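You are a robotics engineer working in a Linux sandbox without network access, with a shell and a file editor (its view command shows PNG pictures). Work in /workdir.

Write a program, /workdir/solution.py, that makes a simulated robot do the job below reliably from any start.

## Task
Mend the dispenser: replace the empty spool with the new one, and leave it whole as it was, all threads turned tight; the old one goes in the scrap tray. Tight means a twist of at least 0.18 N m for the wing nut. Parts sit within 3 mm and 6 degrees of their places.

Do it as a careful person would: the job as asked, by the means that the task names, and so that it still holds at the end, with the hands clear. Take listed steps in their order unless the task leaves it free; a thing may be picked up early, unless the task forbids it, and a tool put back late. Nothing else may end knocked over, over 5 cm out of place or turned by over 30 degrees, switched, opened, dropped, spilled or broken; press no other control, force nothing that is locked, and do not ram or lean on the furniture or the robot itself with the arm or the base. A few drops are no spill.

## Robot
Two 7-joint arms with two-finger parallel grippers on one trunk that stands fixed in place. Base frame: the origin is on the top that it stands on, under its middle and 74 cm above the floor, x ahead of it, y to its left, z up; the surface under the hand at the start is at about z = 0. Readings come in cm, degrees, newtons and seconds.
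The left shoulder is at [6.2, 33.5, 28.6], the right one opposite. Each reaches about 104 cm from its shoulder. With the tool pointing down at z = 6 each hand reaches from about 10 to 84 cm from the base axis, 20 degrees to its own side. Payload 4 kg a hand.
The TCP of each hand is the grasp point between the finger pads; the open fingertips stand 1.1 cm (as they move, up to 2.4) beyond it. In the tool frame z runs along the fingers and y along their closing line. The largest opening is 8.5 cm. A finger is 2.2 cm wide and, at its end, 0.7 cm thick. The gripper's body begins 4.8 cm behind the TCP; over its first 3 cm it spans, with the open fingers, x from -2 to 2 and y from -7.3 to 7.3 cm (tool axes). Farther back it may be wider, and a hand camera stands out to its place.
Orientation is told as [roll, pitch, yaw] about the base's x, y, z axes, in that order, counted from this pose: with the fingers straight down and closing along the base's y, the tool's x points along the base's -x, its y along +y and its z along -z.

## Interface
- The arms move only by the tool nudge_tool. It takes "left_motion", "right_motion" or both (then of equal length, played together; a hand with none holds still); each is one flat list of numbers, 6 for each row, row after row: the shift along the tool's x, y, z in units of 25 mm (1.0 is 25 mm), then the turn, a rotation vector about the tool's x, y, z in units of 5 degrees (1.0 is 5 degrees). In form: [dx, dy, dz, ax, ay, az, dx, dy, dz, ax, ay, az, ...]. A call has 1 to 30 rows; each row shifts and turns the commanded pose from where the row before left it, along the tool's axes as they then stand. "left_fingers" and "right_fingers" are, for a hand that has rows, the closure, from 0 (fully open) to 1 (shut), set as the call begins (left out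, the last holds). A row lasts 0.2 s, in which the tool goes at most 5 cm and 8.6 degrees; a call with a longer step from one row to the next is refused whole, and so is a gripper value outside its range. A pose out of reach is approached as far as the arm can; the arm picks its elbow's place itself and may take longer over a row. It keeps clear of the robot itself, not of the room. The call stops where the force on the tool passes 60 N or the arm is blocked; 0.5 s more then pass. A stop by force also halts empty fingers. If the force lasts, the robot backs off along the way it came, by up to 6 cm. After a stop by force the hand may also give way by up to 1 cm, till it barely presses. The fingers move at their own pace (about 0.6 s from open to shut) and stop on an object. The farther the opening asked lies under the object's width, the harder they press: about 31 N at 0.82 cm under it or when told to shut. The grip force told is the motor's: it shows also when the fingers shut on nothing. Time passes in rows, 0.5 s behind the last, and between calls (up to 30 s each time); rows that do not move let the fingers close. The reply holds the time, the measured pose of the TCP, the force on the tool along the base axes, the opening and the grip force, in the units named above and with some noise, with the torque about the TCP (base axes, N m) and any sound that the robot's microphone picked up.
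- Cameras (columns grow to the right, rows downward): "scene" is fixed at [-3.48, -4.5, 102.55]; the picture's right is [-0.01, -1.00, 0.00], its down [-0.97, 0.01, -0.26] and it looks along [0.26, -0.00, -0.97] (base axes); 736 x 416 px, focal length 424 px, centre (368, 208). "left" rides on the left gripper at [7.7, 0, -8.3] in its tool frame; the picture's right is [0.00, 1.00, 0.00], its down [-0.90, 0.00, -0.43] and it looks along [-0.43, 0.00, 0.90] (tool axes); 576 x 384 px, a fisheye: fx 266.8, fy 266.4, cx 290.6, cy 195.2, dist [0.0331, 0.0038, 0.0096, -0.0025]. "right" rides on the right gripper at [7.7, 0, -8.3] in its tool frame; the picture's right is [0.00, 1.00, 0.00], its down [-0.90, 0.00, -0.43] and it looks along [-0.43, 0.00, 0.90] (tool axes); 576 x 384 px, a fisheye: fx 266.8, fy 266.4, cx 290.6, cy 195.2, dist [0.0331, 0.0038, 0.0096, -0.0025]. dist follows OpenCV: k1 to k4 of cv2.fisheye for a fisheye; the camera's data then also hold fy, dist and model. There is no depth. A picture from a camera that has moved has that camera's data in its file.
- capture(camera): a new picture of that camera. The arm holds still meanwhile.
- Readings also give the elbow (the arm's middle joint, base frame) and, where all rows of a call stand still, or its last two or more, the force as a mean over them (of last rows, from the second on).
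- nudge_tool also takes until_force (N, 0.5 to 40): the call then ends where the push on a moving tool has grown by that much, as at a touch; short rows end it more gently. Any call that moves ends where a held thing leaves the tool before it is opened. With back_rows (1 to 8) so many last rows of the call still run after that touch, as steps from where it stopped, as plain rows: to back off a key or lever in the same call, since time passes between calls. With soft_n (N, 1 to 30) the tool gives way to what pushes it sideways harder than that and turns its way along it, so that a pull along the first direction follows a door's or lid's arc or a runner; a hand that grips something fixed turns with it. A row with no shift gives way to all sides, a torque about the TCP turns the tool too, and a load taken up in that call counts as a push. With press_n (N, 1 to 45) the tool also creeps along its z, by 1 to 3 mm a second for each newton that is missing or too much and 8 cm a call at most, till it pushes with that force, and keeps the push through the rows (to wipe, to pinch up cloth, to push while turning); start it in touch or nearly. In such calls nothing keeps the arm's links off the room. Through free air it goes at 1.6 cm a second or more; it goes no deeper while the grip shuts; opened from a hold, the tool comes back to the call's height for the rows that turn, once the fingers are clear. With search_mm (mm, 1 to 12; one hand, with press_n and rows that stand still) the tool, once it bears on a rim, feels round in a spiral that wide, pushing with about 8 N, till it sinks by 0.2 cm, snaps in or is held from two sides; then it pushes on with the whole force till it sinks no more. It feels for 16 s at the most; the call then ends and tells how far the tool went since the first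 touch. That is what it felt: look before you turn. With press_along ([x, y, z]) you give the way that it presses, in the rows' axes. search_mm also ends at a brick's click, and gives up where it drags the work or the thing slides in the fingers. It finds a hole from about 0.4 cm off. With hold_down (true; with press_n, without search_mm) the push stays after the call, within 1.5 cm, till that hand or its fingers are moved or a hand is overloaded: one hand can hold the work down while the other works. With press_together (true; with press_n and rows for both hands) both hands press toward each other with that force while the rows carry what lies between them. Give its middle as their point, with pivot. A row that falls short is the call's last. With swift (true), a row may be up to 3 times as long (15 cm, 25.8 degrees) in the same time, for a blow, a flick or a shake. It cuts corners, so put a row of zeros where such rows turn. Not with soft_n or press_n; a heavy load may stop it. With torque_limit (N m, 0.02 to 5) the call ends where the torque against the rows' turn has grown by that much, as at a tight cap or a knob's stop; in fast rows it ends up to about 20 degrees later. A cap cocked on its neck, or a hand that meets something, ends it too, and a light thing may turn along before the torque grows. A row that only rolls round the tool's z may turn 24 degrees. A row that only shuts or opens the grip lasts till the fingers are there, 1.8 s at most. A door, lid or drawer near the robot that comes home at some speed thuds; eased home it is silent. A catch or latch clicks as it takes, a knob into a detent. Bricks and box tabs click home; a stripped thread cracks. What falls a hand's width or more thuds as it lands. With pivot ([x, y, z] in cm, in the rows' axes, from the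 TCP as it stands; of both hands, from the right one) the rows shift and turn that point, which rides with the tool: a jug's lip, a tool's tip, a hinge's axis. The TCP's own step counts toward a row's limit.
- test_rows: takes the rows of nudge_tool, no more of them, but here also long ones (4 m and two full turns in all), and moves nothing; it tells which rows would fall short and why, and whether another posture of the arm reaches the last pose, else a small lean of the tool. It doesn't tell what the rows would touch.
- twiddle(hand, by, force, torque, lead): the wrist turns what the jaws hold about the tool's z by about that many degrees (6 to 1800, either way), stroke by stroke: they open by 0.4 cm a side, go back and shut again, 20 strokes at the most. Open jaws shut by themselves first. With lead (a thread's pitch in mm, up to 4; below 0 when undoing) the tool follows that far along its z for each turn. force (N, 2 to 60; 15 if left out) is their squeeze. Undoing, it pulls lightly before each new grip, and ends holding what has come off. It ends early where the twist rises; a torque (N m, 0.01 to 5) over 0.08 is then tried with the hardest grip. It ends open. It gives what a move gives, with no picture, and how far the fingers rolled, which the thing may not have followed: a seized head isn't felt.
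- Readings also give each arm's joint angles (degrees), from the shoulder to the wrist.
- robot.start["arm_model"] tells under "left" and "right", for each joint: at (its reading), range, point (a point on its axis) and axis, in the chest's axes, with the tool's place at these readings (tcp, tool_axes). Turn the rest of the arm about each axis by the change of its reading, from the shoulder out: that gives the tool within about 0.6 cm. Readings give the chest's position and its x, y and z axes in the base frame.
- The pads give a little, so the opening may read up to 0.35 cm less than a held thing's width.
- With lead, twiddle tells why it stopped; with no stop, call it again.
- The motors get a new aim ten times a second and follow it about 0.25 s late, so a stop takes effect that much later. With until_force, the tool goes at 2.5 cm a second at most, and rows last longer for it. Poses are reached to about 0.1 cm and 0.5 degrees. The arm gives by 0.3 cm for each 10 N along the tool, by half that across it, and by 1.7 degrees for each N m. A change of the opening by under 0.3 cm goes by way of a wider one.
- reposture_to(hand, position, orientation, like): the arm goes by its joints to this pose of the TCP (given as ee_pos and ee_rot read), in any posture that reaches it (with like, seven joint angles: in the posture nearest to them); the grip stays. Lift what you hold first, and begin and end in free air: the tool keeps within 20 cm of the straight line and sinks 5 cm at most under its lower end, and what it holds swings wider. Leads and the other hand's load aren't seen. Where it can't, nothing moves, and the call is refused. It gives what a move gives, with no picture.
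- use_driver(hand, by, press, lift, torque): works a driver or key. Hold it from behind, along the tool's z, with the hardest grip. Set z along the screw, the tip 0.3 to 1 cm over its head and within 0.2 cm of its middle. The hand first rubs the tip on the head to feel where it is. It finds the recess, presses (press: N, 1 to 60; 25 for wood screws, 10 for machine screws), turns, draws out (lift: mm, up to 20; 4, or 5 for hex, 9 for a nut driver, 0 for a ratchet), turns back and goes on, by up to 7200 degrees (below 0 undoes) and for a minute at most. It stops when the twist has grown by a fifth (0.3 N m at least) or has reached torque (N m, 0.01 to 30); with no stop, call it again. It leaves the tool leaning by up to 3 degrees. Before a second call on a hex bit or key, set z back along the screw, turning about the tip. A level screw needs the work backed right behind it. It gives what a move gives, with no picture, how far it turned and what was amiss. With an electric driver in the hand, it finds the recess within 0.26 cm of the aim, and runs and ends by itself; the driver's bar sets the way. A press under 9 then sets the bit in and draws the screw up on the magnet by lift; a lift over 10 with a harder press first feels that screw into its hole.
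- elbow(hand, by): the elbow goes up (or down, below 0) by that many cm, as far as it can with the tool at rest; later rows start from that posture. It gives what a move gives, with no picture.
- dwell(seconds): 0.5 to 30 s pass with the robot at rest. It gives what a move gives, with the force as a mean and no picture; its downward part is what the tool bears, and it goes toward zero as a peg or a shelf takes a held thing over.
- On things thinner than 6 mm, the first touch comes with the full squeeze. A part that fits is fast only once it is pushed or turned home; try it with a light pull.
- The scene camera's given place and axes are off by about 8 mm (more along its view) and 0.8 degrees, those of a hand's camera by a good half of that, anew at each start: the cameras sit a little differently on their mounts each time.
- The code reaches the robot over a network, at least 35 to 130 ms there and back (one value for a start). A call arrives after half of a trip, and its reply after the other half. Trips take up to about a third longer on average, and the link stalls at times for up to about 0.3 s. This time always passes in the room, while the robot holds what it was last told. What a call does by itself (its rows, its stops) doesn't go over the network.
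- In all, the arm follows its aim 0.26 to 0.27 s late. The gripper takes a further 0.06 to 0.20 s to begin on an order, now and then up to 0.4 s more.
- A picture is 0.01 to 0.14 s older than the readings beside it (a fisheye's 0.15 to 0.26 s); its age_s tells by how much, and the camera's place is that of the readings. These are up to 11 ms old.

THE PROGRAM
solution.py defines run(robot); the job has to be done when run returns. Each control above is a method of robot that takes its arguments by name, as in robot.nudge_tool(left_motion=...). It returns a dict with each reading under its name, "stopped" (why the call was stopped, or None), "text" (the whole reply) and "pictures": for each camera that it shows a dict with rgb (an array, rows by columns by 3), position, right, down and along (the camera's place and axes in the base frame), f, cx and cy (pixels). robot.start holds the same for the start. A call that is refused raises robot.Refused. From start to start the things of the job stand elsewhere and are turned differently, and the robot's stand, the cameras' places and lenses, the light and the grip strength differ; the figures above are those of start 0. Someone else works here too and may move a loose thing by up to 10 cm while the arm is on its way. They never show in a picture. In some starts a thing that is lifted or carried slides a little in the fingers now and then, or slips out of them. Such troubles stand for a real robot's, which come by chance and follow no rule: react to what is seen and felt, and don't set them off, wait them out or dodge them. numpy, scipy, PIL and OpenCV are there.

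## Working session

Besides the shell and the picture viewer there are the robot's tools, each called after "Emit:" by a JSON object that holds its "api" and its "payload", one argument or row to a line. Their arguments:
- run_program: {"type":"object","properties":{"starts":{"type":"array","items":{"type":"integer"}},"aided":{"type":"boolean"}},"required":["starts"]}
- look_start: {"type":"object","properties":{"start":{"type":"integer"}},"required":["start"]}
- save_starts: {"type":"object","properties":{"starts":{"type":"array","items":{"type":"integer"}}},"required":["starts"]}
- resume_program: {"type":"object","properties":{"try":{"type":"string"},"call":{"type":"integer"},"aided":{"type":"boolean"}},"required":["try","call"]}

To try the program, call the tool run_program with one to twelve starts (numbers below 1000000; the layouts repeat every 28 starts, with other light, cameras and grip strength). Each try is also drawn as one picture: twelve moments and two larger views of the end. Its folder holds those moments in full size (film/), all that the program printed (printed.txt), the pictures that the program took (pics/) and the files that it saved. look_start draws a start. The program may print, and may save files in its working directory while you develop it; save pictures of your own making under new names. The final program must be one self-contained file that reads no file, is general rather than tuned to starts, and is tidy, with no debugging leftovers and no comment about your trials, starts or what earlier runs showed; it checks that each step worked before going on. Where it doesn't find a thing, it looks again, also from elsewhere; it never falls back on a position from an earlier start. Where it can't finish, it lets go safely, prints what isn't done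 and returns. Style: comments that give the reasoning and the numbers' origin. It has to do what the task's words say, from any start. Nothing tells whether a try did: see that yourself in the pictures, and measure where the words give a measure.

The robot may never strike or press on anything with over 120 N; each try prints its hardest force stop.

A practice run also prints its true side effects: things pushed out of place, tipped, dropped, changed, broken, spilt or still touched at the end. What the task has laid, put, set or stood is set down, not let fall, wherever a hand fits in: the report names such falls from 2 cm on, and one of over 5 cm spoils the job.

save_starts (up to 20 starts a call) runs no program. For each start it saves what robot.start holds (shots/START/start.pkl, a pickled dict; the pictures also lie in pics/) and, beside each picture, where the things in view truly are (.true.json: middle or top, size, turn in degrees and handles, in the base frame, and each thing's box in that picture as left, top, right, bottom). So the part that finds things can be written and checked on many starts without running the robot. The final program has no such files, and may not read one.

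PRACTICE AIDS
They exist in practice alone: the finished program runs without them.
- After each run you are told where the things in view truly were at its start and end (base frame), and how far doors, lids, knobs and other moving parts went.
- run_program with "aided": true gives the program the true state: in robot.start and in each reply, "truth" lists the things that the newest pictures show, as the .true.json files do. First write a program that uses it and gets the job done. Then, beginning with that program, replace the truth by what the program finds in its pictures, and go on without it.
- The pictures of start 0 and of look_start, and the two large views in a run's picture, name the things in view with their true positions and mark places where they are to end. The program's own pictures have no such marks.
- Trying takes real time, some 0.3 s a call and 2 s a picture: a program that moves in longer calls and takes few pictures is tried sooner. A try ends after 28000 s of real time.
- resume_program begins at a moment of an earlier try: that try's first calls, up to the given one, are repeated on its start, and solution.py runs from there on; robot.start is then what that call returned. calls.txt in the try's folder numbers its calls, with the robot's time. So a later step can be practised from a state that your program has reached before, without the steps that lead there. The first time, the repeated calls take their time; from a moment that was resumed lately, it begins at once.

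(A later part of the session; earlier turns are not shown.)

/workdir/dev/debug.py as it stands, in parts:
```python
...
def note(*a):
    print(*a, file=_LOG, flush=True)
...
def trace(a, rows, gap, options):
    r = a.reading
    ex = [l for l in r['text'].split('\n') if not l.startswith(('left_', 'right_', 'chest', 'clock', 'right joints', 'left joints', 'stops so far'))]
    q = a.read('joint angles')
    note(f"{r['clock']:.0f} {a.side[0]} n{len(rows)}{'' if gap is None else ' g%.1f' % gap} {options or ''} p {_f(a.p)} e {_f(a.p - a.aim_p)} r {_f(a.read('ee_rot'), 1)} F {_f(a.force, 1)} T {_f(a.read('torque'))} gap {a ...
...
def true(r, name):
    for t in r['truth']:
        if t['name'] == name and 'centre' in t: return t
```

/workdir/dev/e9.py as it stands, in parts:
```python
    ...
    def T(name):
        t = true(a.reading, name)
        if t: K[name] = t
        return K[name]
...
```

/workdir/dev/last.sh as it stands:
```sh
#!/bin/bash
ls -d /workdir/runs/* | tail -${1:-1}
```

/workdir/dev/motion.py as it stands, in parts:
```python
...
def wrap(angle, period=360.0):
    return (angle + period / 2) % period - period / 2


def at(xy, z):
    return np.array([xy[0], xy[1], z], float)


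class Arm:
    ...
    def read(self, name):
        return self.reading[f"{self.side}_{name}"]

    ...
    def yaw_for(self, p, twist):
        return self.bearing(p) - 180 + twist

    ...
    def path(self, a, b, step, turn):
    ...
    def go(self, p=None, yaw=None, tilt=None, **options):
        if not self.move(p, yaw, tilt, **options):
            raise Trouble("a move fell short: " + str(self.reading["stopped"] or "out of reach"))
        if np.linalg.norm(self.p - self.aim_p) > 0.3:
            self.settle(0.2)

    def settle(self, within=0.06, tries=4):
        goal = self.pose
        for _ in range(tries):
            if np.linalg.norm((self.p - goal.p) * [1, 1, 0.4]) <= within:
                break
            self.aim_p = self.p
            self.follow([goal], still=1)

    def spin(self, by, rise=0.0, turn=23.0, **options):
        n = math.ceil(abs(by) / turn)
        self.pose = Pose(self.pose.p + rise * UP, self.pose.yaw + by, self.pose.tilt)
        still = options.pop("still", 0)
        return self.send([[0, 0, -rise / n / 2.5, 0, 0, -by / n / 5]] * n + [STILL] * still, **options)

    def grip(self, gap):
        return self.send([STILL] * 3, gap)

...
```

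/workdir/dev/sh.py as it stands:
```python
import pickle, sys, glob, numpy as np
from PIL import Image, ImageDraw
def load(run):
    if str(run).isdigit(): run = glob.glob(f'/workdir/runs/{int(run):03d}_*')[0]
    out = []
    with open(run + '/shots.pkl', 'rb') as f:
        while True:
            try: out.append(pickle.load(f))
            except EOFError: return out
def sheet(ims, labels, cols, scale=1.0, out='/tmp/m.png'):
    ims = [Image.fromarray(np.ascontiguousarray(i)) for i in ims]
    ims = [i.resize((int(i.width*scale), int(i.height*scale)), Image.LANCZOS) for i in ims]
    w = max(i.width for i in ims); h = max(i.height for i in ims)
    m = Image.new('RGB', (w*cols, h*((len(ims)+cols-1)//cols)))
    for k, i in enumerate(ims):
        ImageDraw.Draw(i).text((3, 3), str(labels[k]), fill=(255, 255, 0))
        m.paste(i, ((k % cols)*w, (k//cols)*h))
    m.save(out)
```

Emit:
{"api": "run_program", "payload": {
  "starts": [0,1,2,3,5,6,9,10,12,15],
  "aided": true
}}

```text
start 0: the program ran to its end; ended at 55 s after 37 calls; force stops 0; side effects: none; picture: runs/013_start0/film.png
truly, at the start (base frame, cm): dispenser foot middle [26.6, -6.3, 4.9], turned -65.0 degrees; spool middle [12.0, -19.1, 2.9], turned -33.0 degrees; brake disc middle [26.6, -6.3, 8.5], turned -65.0 degrees; wing nut middle [26.6, -6.3, 10.2], turned -65.0 degrees; empty spool middle [26.6, -6.3, 5.0], turned -65.0 degrees; scrap tray top [28.5, 17.0, 0.4], turned -90.0 degrees; leaflet middle [51.1, -11.2, 13.3], turned -79.0 degrees; scrap tray middle [28.5, 17.0, 1.3], turned -90.0 degrees; strap buckle middle [28.0, 34.5, 0.7], turned -30.0 degrees
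truly, at the end (base frame, cm): dispenser foot middle [26.6, -6.3, 4.9], turned -65.0 degrees; spool middle [12.0, -19.2, 2.9], turned -34.0 degrees; brake disc middle [26.6, -6.3, 8.5], turned -65.0 degrees; wing nut middle [26.6, -6.3, 10.2], turned -65.0 degrees; empty spool middle [26.6, -6.3, 5.0], turned -65.0 degrees; scrap tray top [28.5, 17.0, 0.4], turned -90.0 degrees; two-hole stopper middle [34.5, 41.5, 0.7], turned -55.0 degrees; strap buckle middle [28.0, 34.5, 0.7], turned -30.0 degrees; ball stopper middle [21.5, 41.0, 1.1], turned -90.0 degrees; leaflet middle [51.1, -11.2, 13.3], turned -79.0 degrees; scrap tray middle [28.5, 17.0, 1.3], turned -90.0 degrees; sample case middle [25.5, 58.0, 1.1], turned -90.0 degrees; case lid middle [41.5, 58.0, 2.5], turned -88.0 degrees

start 1: the program ran to its end; ended at 55 s after 37 calls; force stops 0; side effects: none; picture: runs/013_start1/film.png
truly, at the start (base frame, cm): dispenser foot middle [27.3, -52.7, 4.9], turned -127.0 degrees; spool middle [7.9, -66.4, 2.9], turned 134.0 degrees; brake disc middle [27.3, -52.7, 8.5], turned -127.0 degrees; wing nut middle [27.3, -52.7, 10.2], turned -127.0 degrees; empty spool middle [27.3, -52.7, 5.0], turned -127.0 degrees; scrap tray top [23.5, -28.0, 0.4], turned -90.0 degrees; leaflet middle [48.7, -44.8, 13.3], turned -89.0 degrees; stock carton middle [55.5, 15.0, 5.0], turned -93.0 degrees; case lid middle [36.5, 13.0, 2.5], turned -88.0 degrees; two-hole stopper middle [29.5, -3.5, 0.7], turned -55.0 degrees
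truly, at the end (base frame, cm): dispenser foot middle [27.3, -52.7, 4.9], turned -127.0 degrees; spool middle [7.9, -66.5, 2.9], turned 133.0 degrees; brake disc middle [27.3, -52.7, 8.5], turned -127.0 degrees; empty spool middle [27.3, -52.7, 5.0], turned -127.0 degrees; scrap tray top [23.5, -28.0, 0.4], turned -90.0 degrees; stock carton middle [54.5, 42.0, 6.0], turned -88.0 degrees; wheel stopper middle [16.5, 29.5, 0.7], turned 60.0 degrees; scrap tray middle [23.5, -28.0, 1.3], turned -90.0 degrees; case lid middle [36.5, 13.0, 2.5], turned -88.0 degrees

start 2: the program ran to its end; ended at 55 s after 39 calls; force stops 0; side effects: none; picture: runs/013_start2/film.png
truly, at the start (base frame, cm): dispenser foot middle [27.1, 3.1, 4.9], turned -141.0 degrees; spool middle [41.8, -21.9, 2.9], turned -97.0 degrees; brake disc middle [27.1, 3.1, 8.5], turned -141.0 degrees; wing nut middle [27.1, 3.1, 10.2], turned -141.0 degrees; empty spool middle [27.1, 3.1, 5.0], turned -141.0 degrees; scrap tray top [33.5, 22.0, 0.4], turned -90.0 degrees; scrap tray middle [33.5, 22.0, 1.3], turned -90.0 degrees; leaflet middle [59.4, 7.5, 13.3], turned -98.0 degrees; strap buckle middle [33.0, 39.5, 0.7], turned -30.0 degrees; two-hole stopper middle [39.5, 46.5, 0.7], turned -55.0 degrees; ball stopper middle [26.5, 46.0, 1.1], turned -90.0 degrees
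truly, at the end (base frame, cm): dispenser foot middle [27.1, 3.1, 4.9], turned -141.0 degrees; spool middle [41.9, -21.8, 2.9], turned -97.0 degrees; brake disc middle [27.1, 3.1, 8.5], turned -141.0 degrees; wing nut middle [27.1, 3.1, 10.2], turned -141.0 degrees; empty spool middle [27.1, 3.1, 5.0], turned -141.0 degrees; scrap tray top [33.5, 22.0, 0.4], turned -90.0 degrees; leaflet middle [59.4, 7.5, 13.3], turned -98.0 degrees; strap buckle middle [33.0, 39.5, 0.7], turned -30.0 degrees; ball stopper middle [26.5, 46.0, 1.1], turned -90.0 degrees; two-hole stopper middle [39.5, 46.5, 0.7], turned -55.0 degrees; scrap tray middle [33.5, 22.0, 1.3], turned -90.0 degrees; sample case middle [30.5, 63.0, 1.1], turned -90.0 degrees

start 3: the program ran to its end; ended at 57 s after 41 calls; force stops 0; side effects: none; picture: runs/013_start3/film.png
truly, at the start (base frame, cm): dispenser foot middle [22.9, -13.2, 4.9], turned -53.0 degrees; spool middle [40.0, -13.8, 2.9], turned -118.0 degrees; brake disc middle [22.9, -13.2, 8.5], turned -53.0 degrees; wing nut middle [22.9, -13.2, 10.2], turned -53.0 degrees; empty spool middle [22.9, -13.2, 5.0], turned -53.0 degrees; scrap tray top [33.5, 12.0, 0.4], turned -90.0 degrees; leaflet middle [56.2, -5.8, 13.3], turned -91.0 degrees; scrap tray middle [33.5, 12.0, 1.3], turned -90.0 degrees
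truly, at the end (base frame, cm): dispenser foot middle [22.9, -13.2, 4.9], turned -53.0 degrees; spool middle [40.0, -13.8, 2.9], turned -117.0 degrees; brake disc middle [22.9, -13.2, 8.5], turned -53.0 degrees; wing nut middle [22.9, -13.2, 10.2], turned -53.0 degrees; empty spool middle [22.9, -13.2, 5.0], turned -53.0 degrees; scrap tray top [33.5, 12.0, 0.4], turned -90.0 degrees; leaflet middle [56.2, -5.8, 13.3], turned -91.0 degrees; scrap tray middle [33.5, 12.0, 1.3], turned -90.0 degrees; ball stopper middle [26.5, 36.0, 1.1], turned -90.0 degrees; two-hole stopper middle [39.5, 36.5, 0.7], turned -55.0 degrees; strap buckle middle [33.0, 29.5, 0.7], turned -30.0 degrees; sample case middle [30.5, 53.0, 1.1], turned -90.0 degrees; case lid middle [46.5, 53.0, 2.5], turned -88.0 degrees

start 5: the program ran to its end; ended at 52 s after 37 calls; force stops 0; side effects: none; picture: runs/013_start5/film.png
truly, at the start (base frame, cm): dispenser foot middle [23.3, -58.6, 4.9], turned -139.0 degrees; spool middle [18.3, -75.7, 2.9], turned 116.0 degrees; brake disc middle [23.3, -58.6, 8.5], turned -139.0 degrees; wing nut middle [23.3, -58.6, 10.2], turned -139.0 degrees; empty spool middle [23.3, -58.6, 5.0], turned -139.0 degrees; scrap tray top [23.5, -33.0, 0.4], turned -90.0 degrees; stock carton middle [55.5, 10.0, 5.0], turned -93.0 degrees; case lid middle [36.5, 8.0, 2.5], turned -88.0 degrees; two-hole stopper middle [29.5, -8.5, 0.7], turned -55.0 degrees; leaflet middle [46.6, -48.6, 13.3], turned -87.0 degrees; strap buckle middle [23.0, -15.5, 0.7], turned -30.0 degrees
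truly, at the end (base frame, cm): dispenser foot middle [23.3, -58.6, 4.9], turned -139.0 degrees; spool middle [18.4, -75.8, 2.9], turned 116.0 degrees; brake disc middle [23.3, -58.6, 8.5], turned -139.0 degrees; wing nut middle [23.3, -58.6, 10.2], turned -139.0 degrees; empty spool middle [23.3, -58.6, 5.0], turned -139.0 degrees; scrap tray top [23.5, -33.0, 0.4], turned -90.0 degrees; leaflet middle [46.6, -48.6, 13.3], turned -87.0 degrees; stock carton middle [54.5, 37.0, 6.0], turned -88.0 degrees; wheel stopper middle [16.5, 24.5, 0.7], turned 60.0 degrees; scrap tray middle [23.5, -33.0, 1.3], turned -90.0 degrees

start 6: the program ran to its end; ended at 54 s after 38 calls; force stops 0; side effects: none; picture: runs/013_start6/film.png
truly, at the start (base frame, cm): dispenser foot middle [21.9, -52.1, 4.9], turned -61.0 degrees; spool middle [26.3, -80.2, 2.9], turned 171.0 degrees; brake disc middle [21.9, -52.1, 8.5], turned -61.0 degrees; wing nut middle [21.9, -52.1, 10.2], turned -61.0 degrees; empty spool middle [21.9, -52.1, 5.0], turned -61.0 degrees; scrap tray top [28.5, -33.0, 0.4], turned -90.0 degrees; leaflet middle [53.8, -57.7, 13.3], turned -95.0 degrees; case lid middle [41.5, 8.0, 2.5], turned -88.0 degrees; two-hole stopper middle [34.5, -8.5, 0.7], turned -55.0 degrees; stock carton middle [60.5, 10.0, 5.0], turned -93.0 degrees; strap buckle middle [28.0, -15.5, 0.7], turned -30.0 degrees; ball stopper middle [21.5, -9.0, 1.1], turned -90.0 degrees; sample case middle [25.5, 8.0, 1.1], turned -90.0 degrees
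truly, at the end (base frame, cm): dispenser foot middle [21.9, -52.1, 4.9], turned -61.0 degrees; spool middle [26.5, -80.3, 2.9], turned 171.0 degrees; brake disc middle [21.9, -52.1, 8.5], turned -61.0 degrees; wing nut middle [21.9, -52.1, 10.2], turned -61.0 degrees; empty spool middle [21.9, -52.1, 5.0], turned -61.0 degrees; scrap tray top [28.5, -33.0, 0.4], turned -90.0 degrees; leaflet middle [53.8, -57.7, 13.3], turned -95.0 degrees; wheel stopper middle [21.5, 24.5, 0.7], turned 60.0 degrees; stock carton middle [59.5, 37.0, 6.0], turned -88.0 degrees

start 9: the program ran to its end; ended at 55 s after 39 calls; force stops 0; side effects: none; picture: runs/013_start9/film.png
truly, at the start (base frame, cm): dispenser foot middle [20.8, -6.0, 4.9], turned -155.0 degrees; spool middle [39.0, -11.5, 2.9], turned 1.0 degrees; brake disc middle [20.8, -6.0, 8.5], turned -155.0 degrees; wing nut middle [20.8, -6.0, 10.2], turned -155.0 degrees; empty spool middle [20.8, -6.0, 5.0], turned -155.0 degrees; scrap tray top [33.5, 12.0, 0.4], turned -90.0 degrees; leaflet middle [58.2, -20.6, 13.3], turned -84.0 degrees; scrap tray middle [33.5, 12.0, 1.3], turned -90.0 degrees; strap buckle middle [33.0, 29.5, 0.7], turned -30.0 degrees
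truly, at the end (base frame, cm): dispenser foot middle [20.8, -6.0, 4.9], turned -155.0 degrees; spool middle [39.0, -11.6, 2.9], turned 1.0 degrees; brake disc middle [20.8, -6.0, 8.5], turned -155.0 degrees; wing nut middle [20.8, -6.0, 10.2], turned -155.0 degrees; empty spool middle [20.8, -6.0, 5.0], turned -155.0 degrees; scrap tray top [33.5, 12.0, 0.4], turned -90.0 degrees; leaflet middle [58.2, -20.6, 13.3], turned -84.0 degrees; scrap tray middle [33.5, 12.0, 1.3], turned -90.0 degrees; ball stopper middle [26.5, 36.0, 1.1], turned -90.0 degrees; two-hole stopper middle [39.5, 36.5, 0.7], turned -55.0 degrees; strap buckle middle [33.0, 29.5, 0.7], turned -30.0 degrees; sample case middle [30.5, 53.0, 1.1], turned -90.0 degrees; case lid middle [46.5, 53.0, 2.5], turned -88.0 degrees

start 10: the program crashed; ended at 33 s after 20 calls; force stops 0; side effects: none; picture: runs/013_start10/film.png
truly, at the start (base frame, cm): dispenser foot middle [34.6, -44.4, 4.9], turned -78.0 degrees; spool middle [24.1, -60.6, 2.9], turned 101.0 degrees; brake disc middle [34.6, -44.4, 8.5], turned -78.0 degrees; wing nut middle [34.6, -44.4, 10.2], turned -78.0 degrees; empty spool middle [34.6, -44.4, 5.0], turned -78.0 degrees; scrap tray top [28.5, -28.0, 0.4], turned -90.0 degrees; leaflet middle [56.0, -52.6, 13.3], turned -90.0 degrees; scrap tray middle [28.5, -28.0, 1.3], turned -90.0 degrees; case lid middle [41.5, 13.0, 2.5], turned -88.0 degrees; two-hole stopper middle [34.5, -3.5, 0.7], turned -55.0 degrees; stock carton middle [60.5, 15.0, 5.0], turned -93.0 degrees; strap buckle middle [28.0, -10.5, 0.7], turned -30.0 degrees; sample case middle [25.5, 13.0, 1.1], turned -90.0 degrees; ball stopper middle [21.5, -4.0, 1.1], turned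 -90.0 degrees
truly, at the end (base frame, cm): dispenser foot middle [34.6, -44.4, 4.9], turned -78.0 degrees; spool middle [17.8, -59.5, 2.7], turned 78.0 degrees; brake disc middle [34.6, -44.4, 8.5], turned -78.0 degrees; wing nut middle [34.6, -44.4, 10.2], turned -78.0 degrees; empty spool middle [34.6, -44.4, 5.0], turned -78.0 degrees; scrap tray top [28.5, -28.0, 0.4], turned -90.0 degrees; leaflet middle [56.0, -52.6, 13.3], turned -90.0 degrees; scrap tray middle [28.5, -28.0, 1.3], turned -90.0 degrees; wheel stopper middle [21.5, 29.5, 0.7], turned 60.0 degrees; stock carton middle [59.5, 42.0, 6.0], turned -88.0 degrees
Traceback (most recent call last):
  File "solution.py", line 207, in run
    a.go(at(sp, 19), step=2); L('new held')
    ~~~~^^^^^^^^^^^^^^^^^^^^
  File "solution.py", line 127, in go
    raise Trouble("a move fell short: " + str(self.reading["stopped"] or "out of reach"))
<run_path>.Trouble: a move fell short: stopped in row 7 (right hand): the held thing left the tool; the commanded pose is now the measured one

start 12: the program ran to its end; ended at 54 s after 37 calls; force stops 0; side effects: none; picture: runs/013_start12/film.png
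truly, at the start (base frame, cm): dispenser foot middle [34.4, -14.0, 4.9], turned -86.0 degrees; spool middle [20.9, -19.5, 2.9], turned -90.0 degrees; brake disc middle [34.4, -14.0, 8.5], turned -86.0 degrees; wing nut middle [34.4, -14.0, 10.2], turned -86.0 degrees; empty spool middle [34.4, -14.0, 5.0], turned -86.0 degrees; scrap tray top [33.5, 12.0, 0.4], turned -90.0 degrees; leaflet middle [56.3, -14.6, 13.3], turned -85.0 degrees; scrap tray middle [33.5, 12.0, 1.3], turned -90.0 degrees; strap buckle middle [33.0, 29.5, 0.7], turned -30.0 degrees
truly, at the end (base frame, cm): dispenser foot middle [34.4, -14.0, 4.9], turned -86.0 degrees; spool middle [20.9, -19.4, 2.9], turned -90.0 degrees; brake disc middle [34.4, -14.0, 8.5], turned -86.0 degrees; wing nut middle [34.4, -14.0, 10.2], turned -86.0 degrees; empty spool middle [34.4, -14.0, 5.0], turned -86.0 degrees; scrap tray top [33.5, 12.0, 0.4], turned -90.0 degrees; leaflet middle [56.3, -14.6, 13.3], turned -85.0 degrees; scrap tray middle [33.5, 12.0, 1.3], turned -90.0 degrees; ball stopper middle [26.5, 36.0, 1.1], turned -90.0 degrees; two-hole stopper middle [39.5, 36.5, 0.7], turned -55.0 degrees; strap buckle middle [33.0, 29.5, 0.7], turned -30.0 degrees; sample case middle [30.5, 53.0, 1.1], turned -90.0 degrees; case lid middle [46.5, 53.0, 2.5], turned -88.0 degrees

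start 15: the program ran to its end; ended at 54 s after 37 calls; force stops 0; side effects: none; picture: runs/013_start15/film.png
truly, at the start (base frame, cm): dispenser foot middle [22.8, -47.5, 4.9], turned -132.0 degrees; spool middle [13.4, -63.2, 2.9], turned -151.0 degrees; brake disc middle [22.8, -47.5, 8.5], turned -132.0 degrees; wing nut middle [22.8, -47.5, 10.2], turned -132.0 degrees; empty spool middle [22.8, -47.5, 5.0], turned -132.0 degrees; scrap tray top [23.5, -28.0, 0.4], turned -90.0 degrees; leaflet middle [49.4, -45.8, 13.3], turned -96.0 degrees; stock carton middle [55.5, 15.0, 5.0], turned -93.0 degrees; case lid middle [36.5, 13.0, 2.5], turned -88.0 degrees; two-hole stopper middle [29.5, -3.5, 0.7], turned -55.0 degrees; scrap tray middle [23.5, -28.0, 1.3], turned -90.0 degrees
truly, at the end (base frame, cm): dispenser foot middle [22.8, -47.5, 4.9], turned -132.0 degrees; spool middle [13.5, -63.2, 2.9], turned -150.0 degrees; brake disc middle [22.8, -47.5, 8.5], turned -132.0 degrees; wing nut middle [22.8, -47.5, 10.2], turned -132.0 degrees; empty spool middle [22.8, -47.5, 5.0], turned -132.0 degrees; scrap tray top [23.5, -28.0, 0.4], turned -90.0 degrees; scrap tray middle [23.5, -28.0, 1.3], turned -90.0 degrees; leaflet middle [49.4, -45.8, 13.3], turned -96.0 degrees; stock carton middle [54.5, 42.0, 6.0], turned -88.0 degrees; wheel stopper middle [16.5, 29.5, 0.7], turned 60.0 degrees; case lid middle [36.5, 13.0, 2.5], turned -88.0 degrees
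```

```bash
cd /workdir; tail -4 runs/013_start10/log.txt | cut -c1-330; python3 - <<'EOF'
import sys,glob; sys.path.insert(0,'dev')
from sh import *
for r in sorted(glob.glob('runs/013_*')):
    S=load(r); out=[]
    for s in S:
        if s['tag'] in('new grip','new held'):
            t=[t for t in s['truth'] if t['name']=='spool'][0]
            d=s['R'].T@(np.array(t['centre'])-s['p']); out.append(f"{d[0]:.1f},{d[2]:.1f},t{t['tilt']}")
    cam=np.array([s['R'].T@(s['pic']['position']-s['p']) for s in S])
    print(r[-7:],' '.join(out),'| cam',cam.mean(0).round(2),cam.std(0).round(3))
EOF
```

```text
30 r n3 g0.0  p 24.09 -60.63 6.09 e -0.01 -0.03 0.09 r 0.0 -0.2 123.2 F -0.2 0.3 -0.3 T 0.02 -0.01 0.02 gap 5.57 42N q3,4,7 -6 127 -6 
## new grip
   pic 6 new grip 
33 r n7  p 24.19 -60.53 19.04 e 0.09 0.07 0.04 r 0.1 -0.1 123.1 F 0.0 -0.7 0.4 T -0.02 0.03 0.02 gap 0.0 34N q3,4,7 -7 117 -2 S(17.8 -59.5 2.7 y78 t90) stopped in row 7 (right hand): the held thing left the tool; the commanded pose is now the measured one
_start0 1.0,3.1,t0 1.0,3.1,t0 1.0,3.1,t0 1.0,3.1,t0 1.0,3.0,t0 1.0,3.0,t0 1.0,3.1,t0 | cam [ 7.68 -0.01 -8.21] [0.021 0.023 0.022]
_start1 -0.1,3.1,t0 -0.0,3.0,t0 -0.1,3.0,t1 -0.1,3.0,t0 -0.1,3.1,t0 -0.1,3.0,t0 -0.1,3.1,t0 | cam [ 7.68  0.01 -8.24] [0.021 0.017 0.023]
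start10 -0.0,3.2,t0 | cam [ 7.67  0.01 -8.22] [0.012 0.019 0.017]
start12 0.5,3.1,t0 0.6,3.2,t0 0.5,3.1,t0 0.6,3.1,t0 0.6,3.1,t0 0.5,3.1,t0 0.6,3.1,t0 | cam [ 7.7  -0.02 -8.22] [0.029 0.032 0.025]
start15 0.1,3.2,t0 0.1,3.3,t0 0.1,3.2,t0 0.0,3.2,t0 0.1,3.2,t0 0.1,3.1,t0 0.0,3.2,t0 | cam [ 7.7  -0.01 -8.22] [0.024 0.029 0.026]
_start2 -0.0,3.1,t0 0.0,3.1,t0 -0.0,3.2,t0 0.0,3.1,t0 0.0,3.1,t0 0.0,3.1,t0 0.0,3.1,t0 | cam [ 7.71  0.02 -8.23] [0.025 0.016 0.021]
_start3 -0.1,3.1,t0 -0.0,3.1,t0 -0.0,3.1,t0 -0.1,3.1,t0 -0.0,3.1,t0 -0.1,3.1,t0 -0.0,3.0,t0 | cam [ 7.7  -0.01 -8.25] [0.017 0.028 0.018]
_start5 0.1,3.2,t0 0.1,3.2,t0 0.0,3.2,t0 0.1,3.2,t0 0.1,3.2,t0 0.1,3.1,t0 0.1,3.2,t0 | cam [ 7.71  0.01 -8.22] [0.024 0.019 0.02 ]
_start6 0.0,3.2,t0 0.1,3.2,t0 -0.1,3.2,t0 0.0,3.2,t0 -0.0,3.2,t0 0.0,3.2,t0 -0.0,3.2,t0 | cam [ 7.7   0.03 -8.25] [0.014 0.016 0.015]
_start9 -0.0,3.2,t0 0.0,3.2,t0 -0.0,3.2,t0 -0.1,3.2,t0 0.0,3.3,t0 -0.0,3.2,t0 0.0,3.2,t0 | cam [ 7.72  0.01 -8.22] [0.02  0.018 0.013]
```

View /workdir/runs/013_start10/film.png

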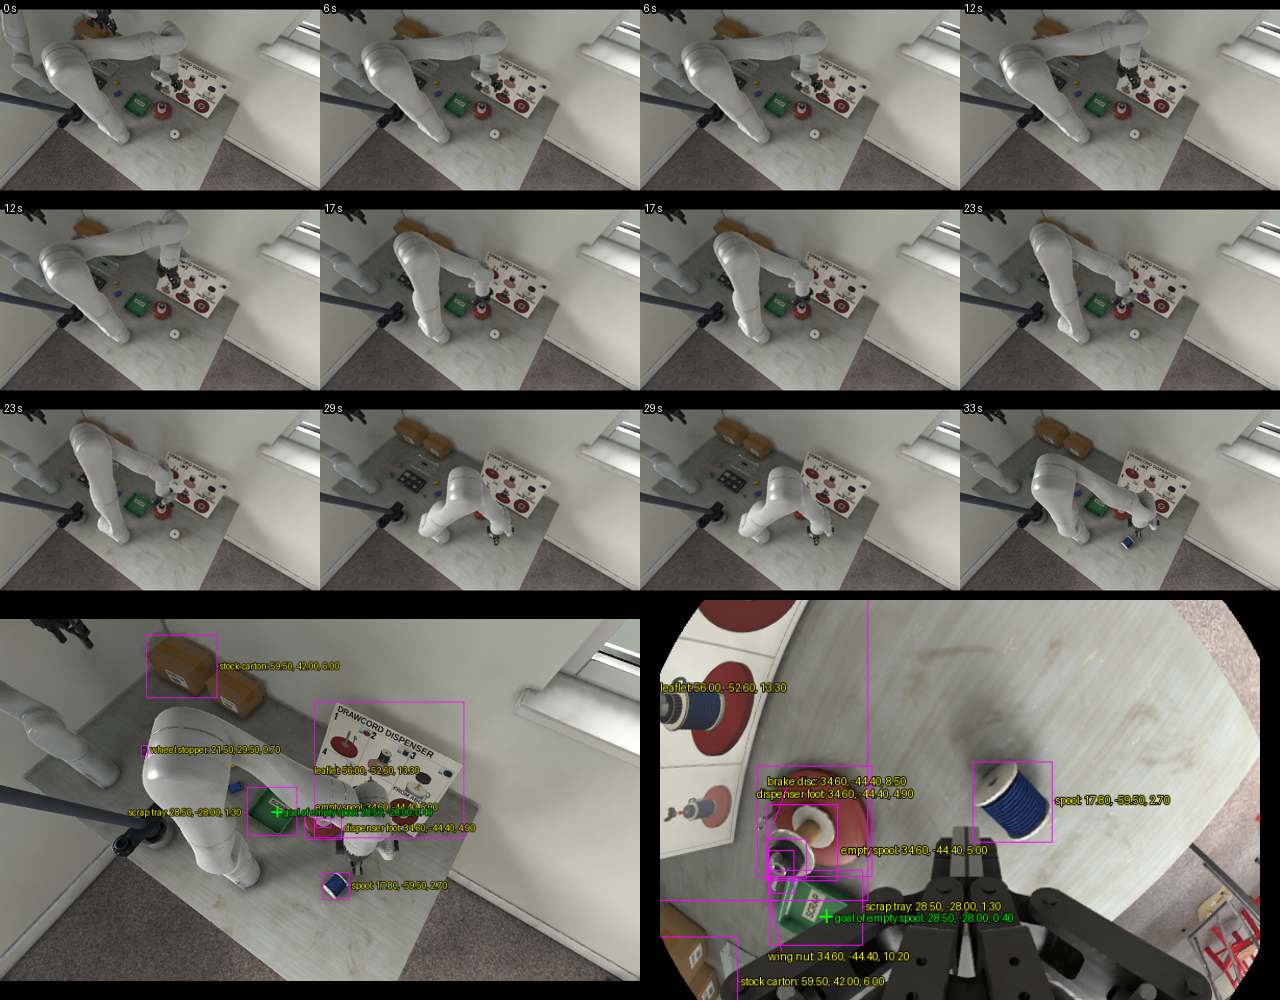

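```bash
cd /workdir; cat > dev/e10.py <<'EOF'
def run(robot):
    a = Arm(robot, 'right', robot.start); l = Arm(robot, 'left', robot.start)
    l.go(at(l.p, 38)); l.go(at((30, 40), 38))
    a.go(at(a.p, 38))
    t = true(robot.start, 'wing nut'); c = np.array(t['centre'])[:2]; fy = t['yaw']
    V = {-65: 'tipsteps', -127: 'tiplimit', -141: 'hublimit', -53: 'twiddle', -123: 'strip'}[fy]
    y0 = a.yaw_for(c, 0)
    yw = y0 + 30 + wrap(fy + (0 if V in ('hublimit', 'strip') else 90) - y0 - 30, 180)
    a.go(at(c, 30), yw); a.go(at(c, 14), gap=5.6); a.go(at(c, 11.8), step=1); a.settle()
    def rep(n=3):
        tz = [a.read('torque')[2]]
        for i in range(n - 1):
            a.reading = robot.dwell(seconds=0.5); tz.append(a.read('torque')[2])
        note('R', V, 'hand %.0f' % wrap(a.read('ee_rot')[2] - yw), 'nut', wrap(true(a.reading, 'wing nut')['yaw'] - fy), 'foot', true(a.reading, 'dispenser foot')['yaw'] - fy, tz, a.gap, a.read('finger_force'), a.read('force'), (a.reading['stopped'] or '')[:90], 'CRACK' if 'crack' in a.reading['text'] else '')
    a.grip(0); rep()
    if V == 'tipsteps':
        for i in range(12): a.spin(-4, still=1); rep()
    if V in ('tiplimit', 'hublimit'):
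        for i in range(3):
            a.spin(-75, turn=2.5, torque_limit=0.25); rep(4); a.grip(5.6); rep(1)
            a.go(yaw=yw + wrap(true(a.reading, 'wing nut')['yaw'] - fy)); a.grip(0); rep(1)
    if V == 'twiddle':
        a.reading = robot.twiddle(hand='right', by=60, force=30, torque=0.28, lead=1.25); note('R', a.reading['text'].split('\n')[-4:], a.reading['stopped']); trace(a, [], None, {}); rep()
    if V == 'strip':
        for i in range(16): a.spin(-10, press_n=40); rep(2)
    a.grip(5.6); rep(1)
EOF
cat dev/motion.py dev/debug.py dev/e10.py > solution.py
```

```text
(no output)
```

Emit:
{"api": "run_program", "payload": {
  "starts": [0,1,2,3,4],
  "aided": true
}}

```text
start 0: the program ran to its end; ended at 63 s after 48 calls; force stops 0; side effects: none; picture: runs/014_start0/film.png
truly, at the start (base frame, cm): dispenser foot middle [26.6, -6.3, 4.9], turned -65.0 degrees; spool middle [12.0, -19.1, 2.9], turned -33.0 degrees; brake disc middle [26.6, -6.3, 8.5], turned -65.0 degrees; wing nut middle [26.6, -6.3, 10.2], turned -65.0 degrees; empty spool middle [26.6, -6.3, 5.0], turned -65.0 degrees; scrap tray top [28.5, 17.0, 0.4], turned -90.0 degrees; leaflet middle [51.1, -11.2, 13.3], turned -79.0 degrees; scrap tray middle [28.5, 17.0, 1.3], turned -90.0 degrees; strap buckle middle [28.0, 34.5, 0.7], turned -30.0 degrees
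truly, at the end (base frame, cm): dispenser foot middle [26.6, -6.3, 4.9], turned -65.0 degrees; spool middle [12.0, -19.1, 2.9], turned -33.0 degrees; brake disc middle [26.6, -6.3, 8.5], turned -65.0 degrees; wing nut middle [26.6, -6.3, 10.2], turned -51.0 degrees; empty spool middle [26.6, -6.3, 5.0], turned -65.0 degrees; scrap tray top [28.5, 17.0, 0.4], turned -90.0 degrees; leaflet middle [51.1, -11.2, 13.3], turned -79.0 degrees; scrap tray middle [28.5, 17.0, 1.3], turned -90.0 degrees; two-hole stopper middle [34.5, 41.5, 0.7], turned -55.0 degrees; strap buckle middle [28.0, 34.5, 0.7], turned -30.0 degrees; ball stopper middle [21.5, 41.0, 1.1], turned -90.0 degrees; case lid middle [41.5, 58.0, 2.5], turned -88.0 degrees; sample case middle [25.5, 58.0, 1.1], turned -90.0 degrees

start 1: the program ran to its end; ended at 46 s after 31 calls; force stops 0; side effects: none; picture: runs/014_start1/film.png
truly, at the start (base frame, cm): dispenser foot middle [27.3, -52.7, 4.9], turned -127.0 degrees; spool middle [7.9, -66.4, 2.9], turned 134.0 degrees; brake disc middle [27.3, -52.7, 8.5], turned -127.0 degrees; wing nut middle [27.3, -52.7, 10.2], turned -127.0 degrees; empty spool middle [27.3, -52.7, 5.0], turned -127.0 degrees; scrap tray top [23.5, -28.0, 0.4], turned -90.0 degrees; leaflet middle [48.7, -44.8, 13.3], turned -89.0 degrees; stock carton middle [55.5, 15.0, 5.0], turned -93.0 degrees; case lid middle [36.5, 13.0, 2.5], turned -88.0 degrees; two-hole stopper middle [29.5, -3.5, 0.7], turned -55.0 degrees
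truly, at the end (base frame, cm): dispenser foot middle [27.3, -52.7, 4.9], turned -127.0 degrees; spool middle [7.9, -66.4, 2.9], turned 134.0 degrees; brake disc middle [27.3, -52.7, 8.5], turned -127.0 degrees; wing nut middle [27.3, -52.7, 10.2], turned -140.0 degrees; empty spool middle [27.3, -52.7, 5.0], turned -127.0 degrees; scrap tray top [23.5, -28.0, 0.4], turned -90.0 degrees; leaflet middle [48.7, -44.8, 13.3], turned -89.0 degrees; scrap tray middle [23.5, -28.0, 1.3], turned -90.0 degrees; stock carton middle [54.5, 42.0, 6.0], turned -88.0 degrees; wheel stopper middle [16.5, 29.5, 0.7], turned 60.0 degrees; strap buckle middle [23.0, -10.5, 0.7], turned -30.0 degrees

start 2: the program ran to its end; ended at 46 s after 32 calls; force stops 0; side effects: none; picture: runs/014_start2/film.png
truly, at the start (base frame, cm): dispenser foot middle [27.1, 3.1, 4.9], turned -141.0 degrees; spool middle [41.8, -21.9, 2.9], turned -97.0 degrees; brake disc middle [27.1, 3.1, 8.5], turned -141.0 degrees; wing nut middle [27.1, 3.1, 10.2], turned -141.0 degrees; empty spool middle [27.1, 3.1, 5.0], turned -141.0 degrees; scrap tray top [33.5, 22.0, 0.4], turned -90.0 degrees; scrap tray middle [33.5, 22.0, 1.3], turned -90.0 degrees; leaflet middle [59.4, 7.5, 13.3], turned -98.0 degrees; strap buckle middle [33.0, 39.5, 0.7], turned -30.0 degrees; two-hole stopper middle [39.5, 46.5, 0.7], turned -55.0 degrees; ball stopper middle [26.5, 46.0, 1.1], turned -90.0 degrees
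truly, at the end (base frame, cm): dispenser foot middle [27.1, 3.1, 4.9], turned -141.0 degrees; spool middle [41.8, -21.9, 2.9], turned -97.0 degrees; brake disc middle [27.1, 3.1, 8.5], turned -141.0 degrees; wing nut middle [27.1, 3.1, 10.2], turned -153.0 degrees; empty spool middle [27.1, 3.1, 5.0], turned -141.0 degrees; scrap tray top [33.5, 22.0, 0.4], turned -90.0 degrees; scrap tray middle [33.5, 22.0, 1.3], turned -90.0 degrees; leaflet middle [59.4, 7.5, 13.3], turned -98.0 degrees; strap buckle middle [33.0, 39.5, 0.7], turned -30.0 degrees; ball stopper middle [26.5, 46.0, 1.1], turned -90.0 degrees; two-hole stopper middle [39.5, 46.5, 0.7], turned -55.0 degrees; sample case middle [30.5, 63.0, 1.1], turned -90.0 degrees

start 3: the program ran to its end; ended at 39 s after 16 calls; force stops 0; side effects: none; picture: runs/014_start3/film.png
truly, at the start (base frame, cm): dispenser foot middle [22.9, -13.2, 4.9], turned -53.0 degrees; spool middle [40.0, -13.8, 2.9], turned -118.0 degrees; brake disc middle [22.9, -13.2, 8.5], turned -53.0 degrees; wing nut middle [22.9, -13.2, 10.2], turned -53.0 degrees; empty spool middle [22.9, -13.2, 5.0], turned -53.0 degrees; scrap tray top [33.5, 12.0, 0.4], turned -90.0 degrees; leaflet middle [56.2, -5.8, 13.3], turned -91.0 degrees; scrap tray middle [33.5, 12.0, 1.3], turned -90.0 degrees
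truly, at the end (base frame, cm): dispenser foot middle [22.9, -13.2, 4.9], turned -53.0 degrees; spool middle [40.0, -13.8, 2.9], turned -118.0 degrees; brake disc middle [22.9, -13.2, 8.5], turned -53.0 degrees; wing nut middle [22.9, -13.2, 10.2], turned -70.0 degrees; empty spool middle [22.9, -13.2, 5.0], turned -53.0 degrees; scrap tray top [33.5, 12.0, 0.4], turned -90.0 degrees; scrap tray middle [33.5, 12.0, 1.3], turned -90.0 degrees; leaflet middle [56.2, -5.8, 13.3], turned -91.0 degrees; ball stopper middle [26.5, 36.0, 1.1], turned -90.0 degrees; two-hole stopper middle [39.5, 36.5, 0.7], turned -55.0 degrees; strap buckle middle [33.0, 29.5, 0.7], turned -30.0 degrees; sample case middle [30.5, 53.0, 1.1], turned -90.0 degrees; case lid middle [46.5, 53.0, 2.5], turned -88.0 degrees

start 4: the program ran to its end; ended at 49 s after 45 calls; force stops 0; side effects: none; picture: runs/014_start4/film.png
truly, at the start (base frame, cm): dispenser foot middle [24.8, 2.8, 4.9], turned -123.0 degrees; spool middle [29.7, -13.2, 2.9], turned 98.0 degrees; brake disc middle [24.8, 2.8, 8.5], turned -123.0 degrees; wing nut middle [24.8, 2.8, 10.2], turned -123.0 degrees; empty spool middle [24.8, 2.8, 5.0], turned -123.0 degrees; scrap tray top [33.5, 22.0, 0.4], turned -90.0 degrees; leaflet middle [60.9, 0.1, 13.3], turned -86.0 degrees; strap buckle middle [33.0, 39.5, 0.7], turned -30.0 degrees; scrap tray middle [33.5, 22.0, 1.3], turned -90.0 degrees; two-hole stopper middle [39.5, 46.5, 0.7], turned -55.0 degrees; ball stopper middle [26.5, 46.0, 1.1], turned -90.0 degrees
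truly, at the end (base frame, cm): dispenser foot middle [24.8, 2.8, 4.9], turned -124.0 degrees; spool middle [29.7, -13.2, 2.9], turned 98.0 degrees; brake disc middle [24.8, 2.8, 8.5], turned -125.0 degrees; wing nut middle [24.8, 2.8, 10.2], turned 111.0 degrees; empty spool middle [24.8, 2.8, 5.0], turned -125.0 degrees; scrap tray top [33.5, 22.0, 0.4], turned -90.0 degrees; scrap tray middle [33.5, 22.0, 1.3], turned -90.0 degrees; leaflet middle [60.9, 0.1, 13.3], turned -86.0 degrees; strap buckle middle [33.0, 39.5, 0.7], turned -30.0 degrees; ball stopper middle [26.5, 46.0, 1.1], turned -90.0 degrees; two-hole stopper middle [39.5, 46.5, 0.7], turned -55.0 degrees; sample case middle [30.5, 63.0, 1.1], turned -90.0 degrees
```

```bash
cd /workdir; for d in $(dev/last.sh 5); do grep "^R" $d/log.txt | cut -c1-200; done; tail -5 runs/014_start3/log.txt | cut -c1-400
```

```text
R tipsteps hand 0 nut 0.0 foot 0.0 [-0.02, -0.04, 0.03] 4.36 30.5 [-0.5, 3.8, 0.1]  
R tipsteps hand -4 nut -4.0 foot 0.0 [0.09, 0.03, 0.06] 4.36 30.6 [-0.8, 2.8, 0.6]  
R tipsteps hand -8 nut -8.0 foot 0.0 [0.1, 0.02, 0.12] 4.36 31.2 [0.7, 0.0, 0.0]  
R tipsteps hand -12 nut -12.0 foot 0.0 [0.27, 0.16, 0.08] 4.36 30.9 [-0.4, -0.9, 0.4]  
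R tipsteps hand -16 nut -16.0 foot 0.0 [0.29, 0.15, 0.1] 4.36 30.8 [-0.7, -1.4, 2.5]  
R tipsteps hand -20 nut -18.0 foot 0.0 [0.28, 0.2, 0.16] 4.4 30.8 [0.0, 1.0, -0.1]  
R tipsteps hand -24 nut -18.0 foot 0.0 [0.26, 0.25, 0.17] 4.38 29.7 [-0.3, 2.6, 3.0]  
R tipsteps hand -28 nut -18.0 foot 0.0 [0.14, 0.08, 0.11] 4.38 29.3 [-1.1, 0.0, 1.2]  
R tipsteps hand -32 nut -18.0 foot 0.0 [0.13, 0.08, 0.11] 4.33 28.4 [-0.8, 2.8, -0.6]  
R tipsteps hand -36 nut -18.0 foot 0.0 [0.04, -0.03, -0.07] 4.24 25.7 [0.1, 0.1, -0.2]  
R tipsteps hand -40 nut -18.0 foot 0.0 [-0.05, -0.11, -0.08] 4.17 30.0 [-0.6, 1.2, 0.9]  
R tipsteps hand -44 nut -17.0 foot 0.0 [-0.14, -0.24, -0.24] 4.05 26.2 [-0.8, 0.0, 1.0]  
R tipsteps hand -48 nut 14.0 foot 0.0 [-0.04, -0.09, 0.03] 1.76 30.8 [2.1, 1.4, -0.2]  
R tipsteps hand -48 nut 14.0 foot 0.0 [-0.02] 5.66 0.1 [-1.0, 0.7, -0.1]  
R tiplimit hand -0 nut 0.0 foot 0.0 [-0.04, 0.02, -0.01] 4.37 31.8 [-0.7, 0.5, 0.6]  
R tiplimit hand -10 nut -10.0 foot 0.0 [-0.17, -0.08, 0.02, 0.03] 4.37 31.7 [0.3, -1.0, 0.5]  
R tiplimit hand -10 nut -10.0 foot 0.0 [-0.03] 5.66 0.0 [0.1, 0.3, -0.6]  
R tiplimit hand -10 nut -10.0 foot 0.0 [0.01] 4.35 31.6 [0.1, 0.3, -0.2]  
R tiplimit hand -11 nut -11.0 foot 0.0 [-0.2, -0.08, -0.01, 0.02] 4.35 32.3 [0.3, 0.0, 0.3]  
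R tiplimit hand -11 nut -11.0 foot 0.0 [-0.02] 5.63 0.2 [0.5, 0.7, 0.3]  
R tiplimit hand -11 nut -11.0 foot 0.0 [-0.01] 4.35 31.4 [-0.6, -0.4, 1.0]  
R tiplimit hand -12 nut -13.0 foot 0.0 [-0.23, -0.12, -0.03, -0.06] 4.35 31.6 [1.1, 0.9, 0.7]  
R tiplimit hand -12 nut -13.0 foot 0.0 [0.03] 5.62 0.1 [-0.1, -0.2, -0.4]  
R tiplimit hand -12 nut -13.0 foot 0.0 [0.0] 4.36 31.2 [-0.5, -1.1, -0.1]  
R tiplimit hand -12 nut -13.0 foot 0.0 [-0.01] 5.66 0.2 [0.4, -0.5, 0.4]  
R hublimit hand 0 nut 0.0 foot 0.0 [-0.01, -0.01, 0.01] 1.71 34.8 [-0.4, -0.5, -0.5]  
R hublimit hand -12 nut -10.0 foot 0.0 [-0.08, -0.08, 0.03, -0.01] 1.71 34.8 [-0.5, 0.4, 0.5]  
R hublimit hand -12 nut -10.0 foot 0.0 [-0.02] 5.62 0.1 [0.3, -0.1, 1.0]  
R hublimit hand -10 nut -10.0 foot 0.0 [-0.03] 1.74 35.0 [-0.9, -0.4, 0.1]  
R hublimit hand -14 nut -12.0 foot 0.0 [-0.11, 0.0, -0.07, -0.04] 1.74 34.6 [-1.0, -1.3, -0.7]  
R hublimit hand -14 nut -12.0 foot 0.0 [0.0] 5.63 0.0 [0.2, 0.2, 0.8]  
R hublimit hand -12 nut -12.0 foot 0.0 [0.03] 1.73 34.8 [-0.1, 0.5, 0.2]  
R hublimit hand -14 nut -12.0 foot 0.0 [-0.07, -0.1, 0.04, 0.0] 1.73 34.6 [-0.6, -0.5, -0.5]  
R hublimit hand -14 nut -12.0 foot 0.0 [-0.01] 5.64 0.0 [-0.9, -0.5, -0.1]  
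R hublimit hand -12 nut -12.0 foot 0.0 [0.01] 1.71 34.5 [0.1, 0.2, 0.5]  
R hublimit hand -12 nut -12.0 foot 0.0 [0.0] 5.63 0.0 [0.3, 0.3, 0.7]  
R twiddle hand 0 nut 0.0 foot 0.0 [0.02, 0.03, 0.03] 4.34 31.2 [-2.3, 1.1, 3.2]  
R ['chest axes: [[1.0, 0.0, 0.0], [0.0, 1.0, 0.0], [0.0, 0.0, 1.0]]', 'fingers rolled: 10.0', 'strokes: 2', 'stopped: the twist at the wrist rose to the torque asked for'] the twist at the wrist rose 
R twiddle hand -16 nut -17.0 foot 0.0 [0.01, 0.0, -0.01] 6.43 0.1 [0.5, -0.8, 0.0]  
R twiddle hand -16 nut -17.0 foot 0.0 [0.01] 5.63 0.0 [-0.8, -0.6, 0.1]  
R strip hand -0 nut 0.0 foot 0.0 [-0.01, -0.01, 0.03] 1.75 35.3 [1.2, 0.7, 0.3]  
R strip hand -10 nut -6.0 foot 0.0 [0.19, 0.06] 1.75 34.4 [0.8, -3.4, 13.7]  
R strip hand -20 nut -13.0 foot 0.0 [0.3, 0.19] 1.75 34.9 [0.1, -6.1, 27.5]  
R strip hand -29 nut -23.0 foot 0.0 [0.41, 0.38] 1.75 34.8 [-1.3, -9.2, 38.9]  
R strip hand -39 nut -30.0 foot 0.0 [0.47, 0.5] 1.75 35.1 [-0.3, -11.7, 39.3]  
R strip hand -49 nut -34.0 foot 0.0 [0.38, 0.3] 1.81 34.4 [-0.7, -10.6, 40.8]  
R strip hand -60 nut -34.0 foot 0.0 [0.44, 0.43] 1.76 34.8 [0.5, -11.0, 39.4]  
R strip hand -69 nut -42.0 foot 0.0 [0.54, 0.51] 1.82 35.3 [0.5, -12.6, 40.9]  
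R strip hand -79 nut -51.0 foot 0.0 [0.55, 0.5] 1.82 35.2 [0.7, -12.3, 38.9]  
R strip hand -89 nut -59.0 foot 0.0 [0.63, 0.55] 1.82 34.8 [-1.3, -12.5, 41.3]  
R strip hand -99 nut -67.0 foot 0.0 [0.59, 0.56] 1.82 34.7 [-2.4, -12.2, 41.5]  
R strip hand -109 nut -77.0 foot 0.0 [0.68, 0.62] 1.82 35.2 [-2.7, -11.5, 40.9]  
R strip hand -119 nut -87.0 foot 0.0 [0.71, 0.63] 1.82 34.7 [-3.7, -9.6, 38.7]  
R strip hand -129 nut -96.0 foot 0.0 [0.97, 0.77] 1.82 35.1 [-2.9, -10.4, 41.9]  
R strip hand -139 nut -106.0 foot 0.0 [0.85, 0.73] 1.82 34.6 [-3.7, -10.1, 39.2]  
R strip hand -148 nut -116.0 foot 0.0 [0.88, 0.85] 1.8 34.8 [-3.4, -9.8, 40.0]  
R strip hand -158 nut -125.0 foot 0.0 [0.98, 0.97] 1.85 35.3 [-3.0, -10.1, 39.8]  
R strip hand -158 nut -126.0 foot -1.0 [0.03] 5.68 0.1 [0.1, 0.5, -0.2]  
R ['chest axes: [[1.0, 0.0, 0.0], [0.0, 1.0, 0.0], [0.0, 0.0, 1.0]]', 'fingers rolled: 10.0', 'strokes: 2', 'stopped: the twist at the wrist rose to the torque asked for'] the twist at the wrist rose to the torque asked for
35 r n0  p 22.91 -13.17 11.89 e 0.01 0.03 0.09 r 0.0 0.0 -159.2 F -0.4 0.4 0.7 T -0.04 0.00 0.01 gap 6.43 0N q3,4,7 -2 135 -29 N(22.9 -13.2 10.2 y-70 t0) fingers rolled: 10.0 strokes: 2 stopped: the twist at the wrist rose to the torque asked for
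R twiddle hand -16 nut -17.0 foot 0.0 [0.01, 0.0, -0.01] 6.43 0.1 [0.5, -0.8, 0.0]  
39 r n3 g5.6  p 22.91 -13.17 11.89 e 0.01 0.03 0.09 r 0.0 0.0 -159.2 F -0.8 -0.6 0.1 T 0.01 -0.02 0.01 gap 5.63 0N q3,4,7 -2 135 -29 
R twiddle hand -16 nut -17.0 foot 0.0 [0.01] 5.63 0.0 [-0.8, -0.6, 0.1]  
```

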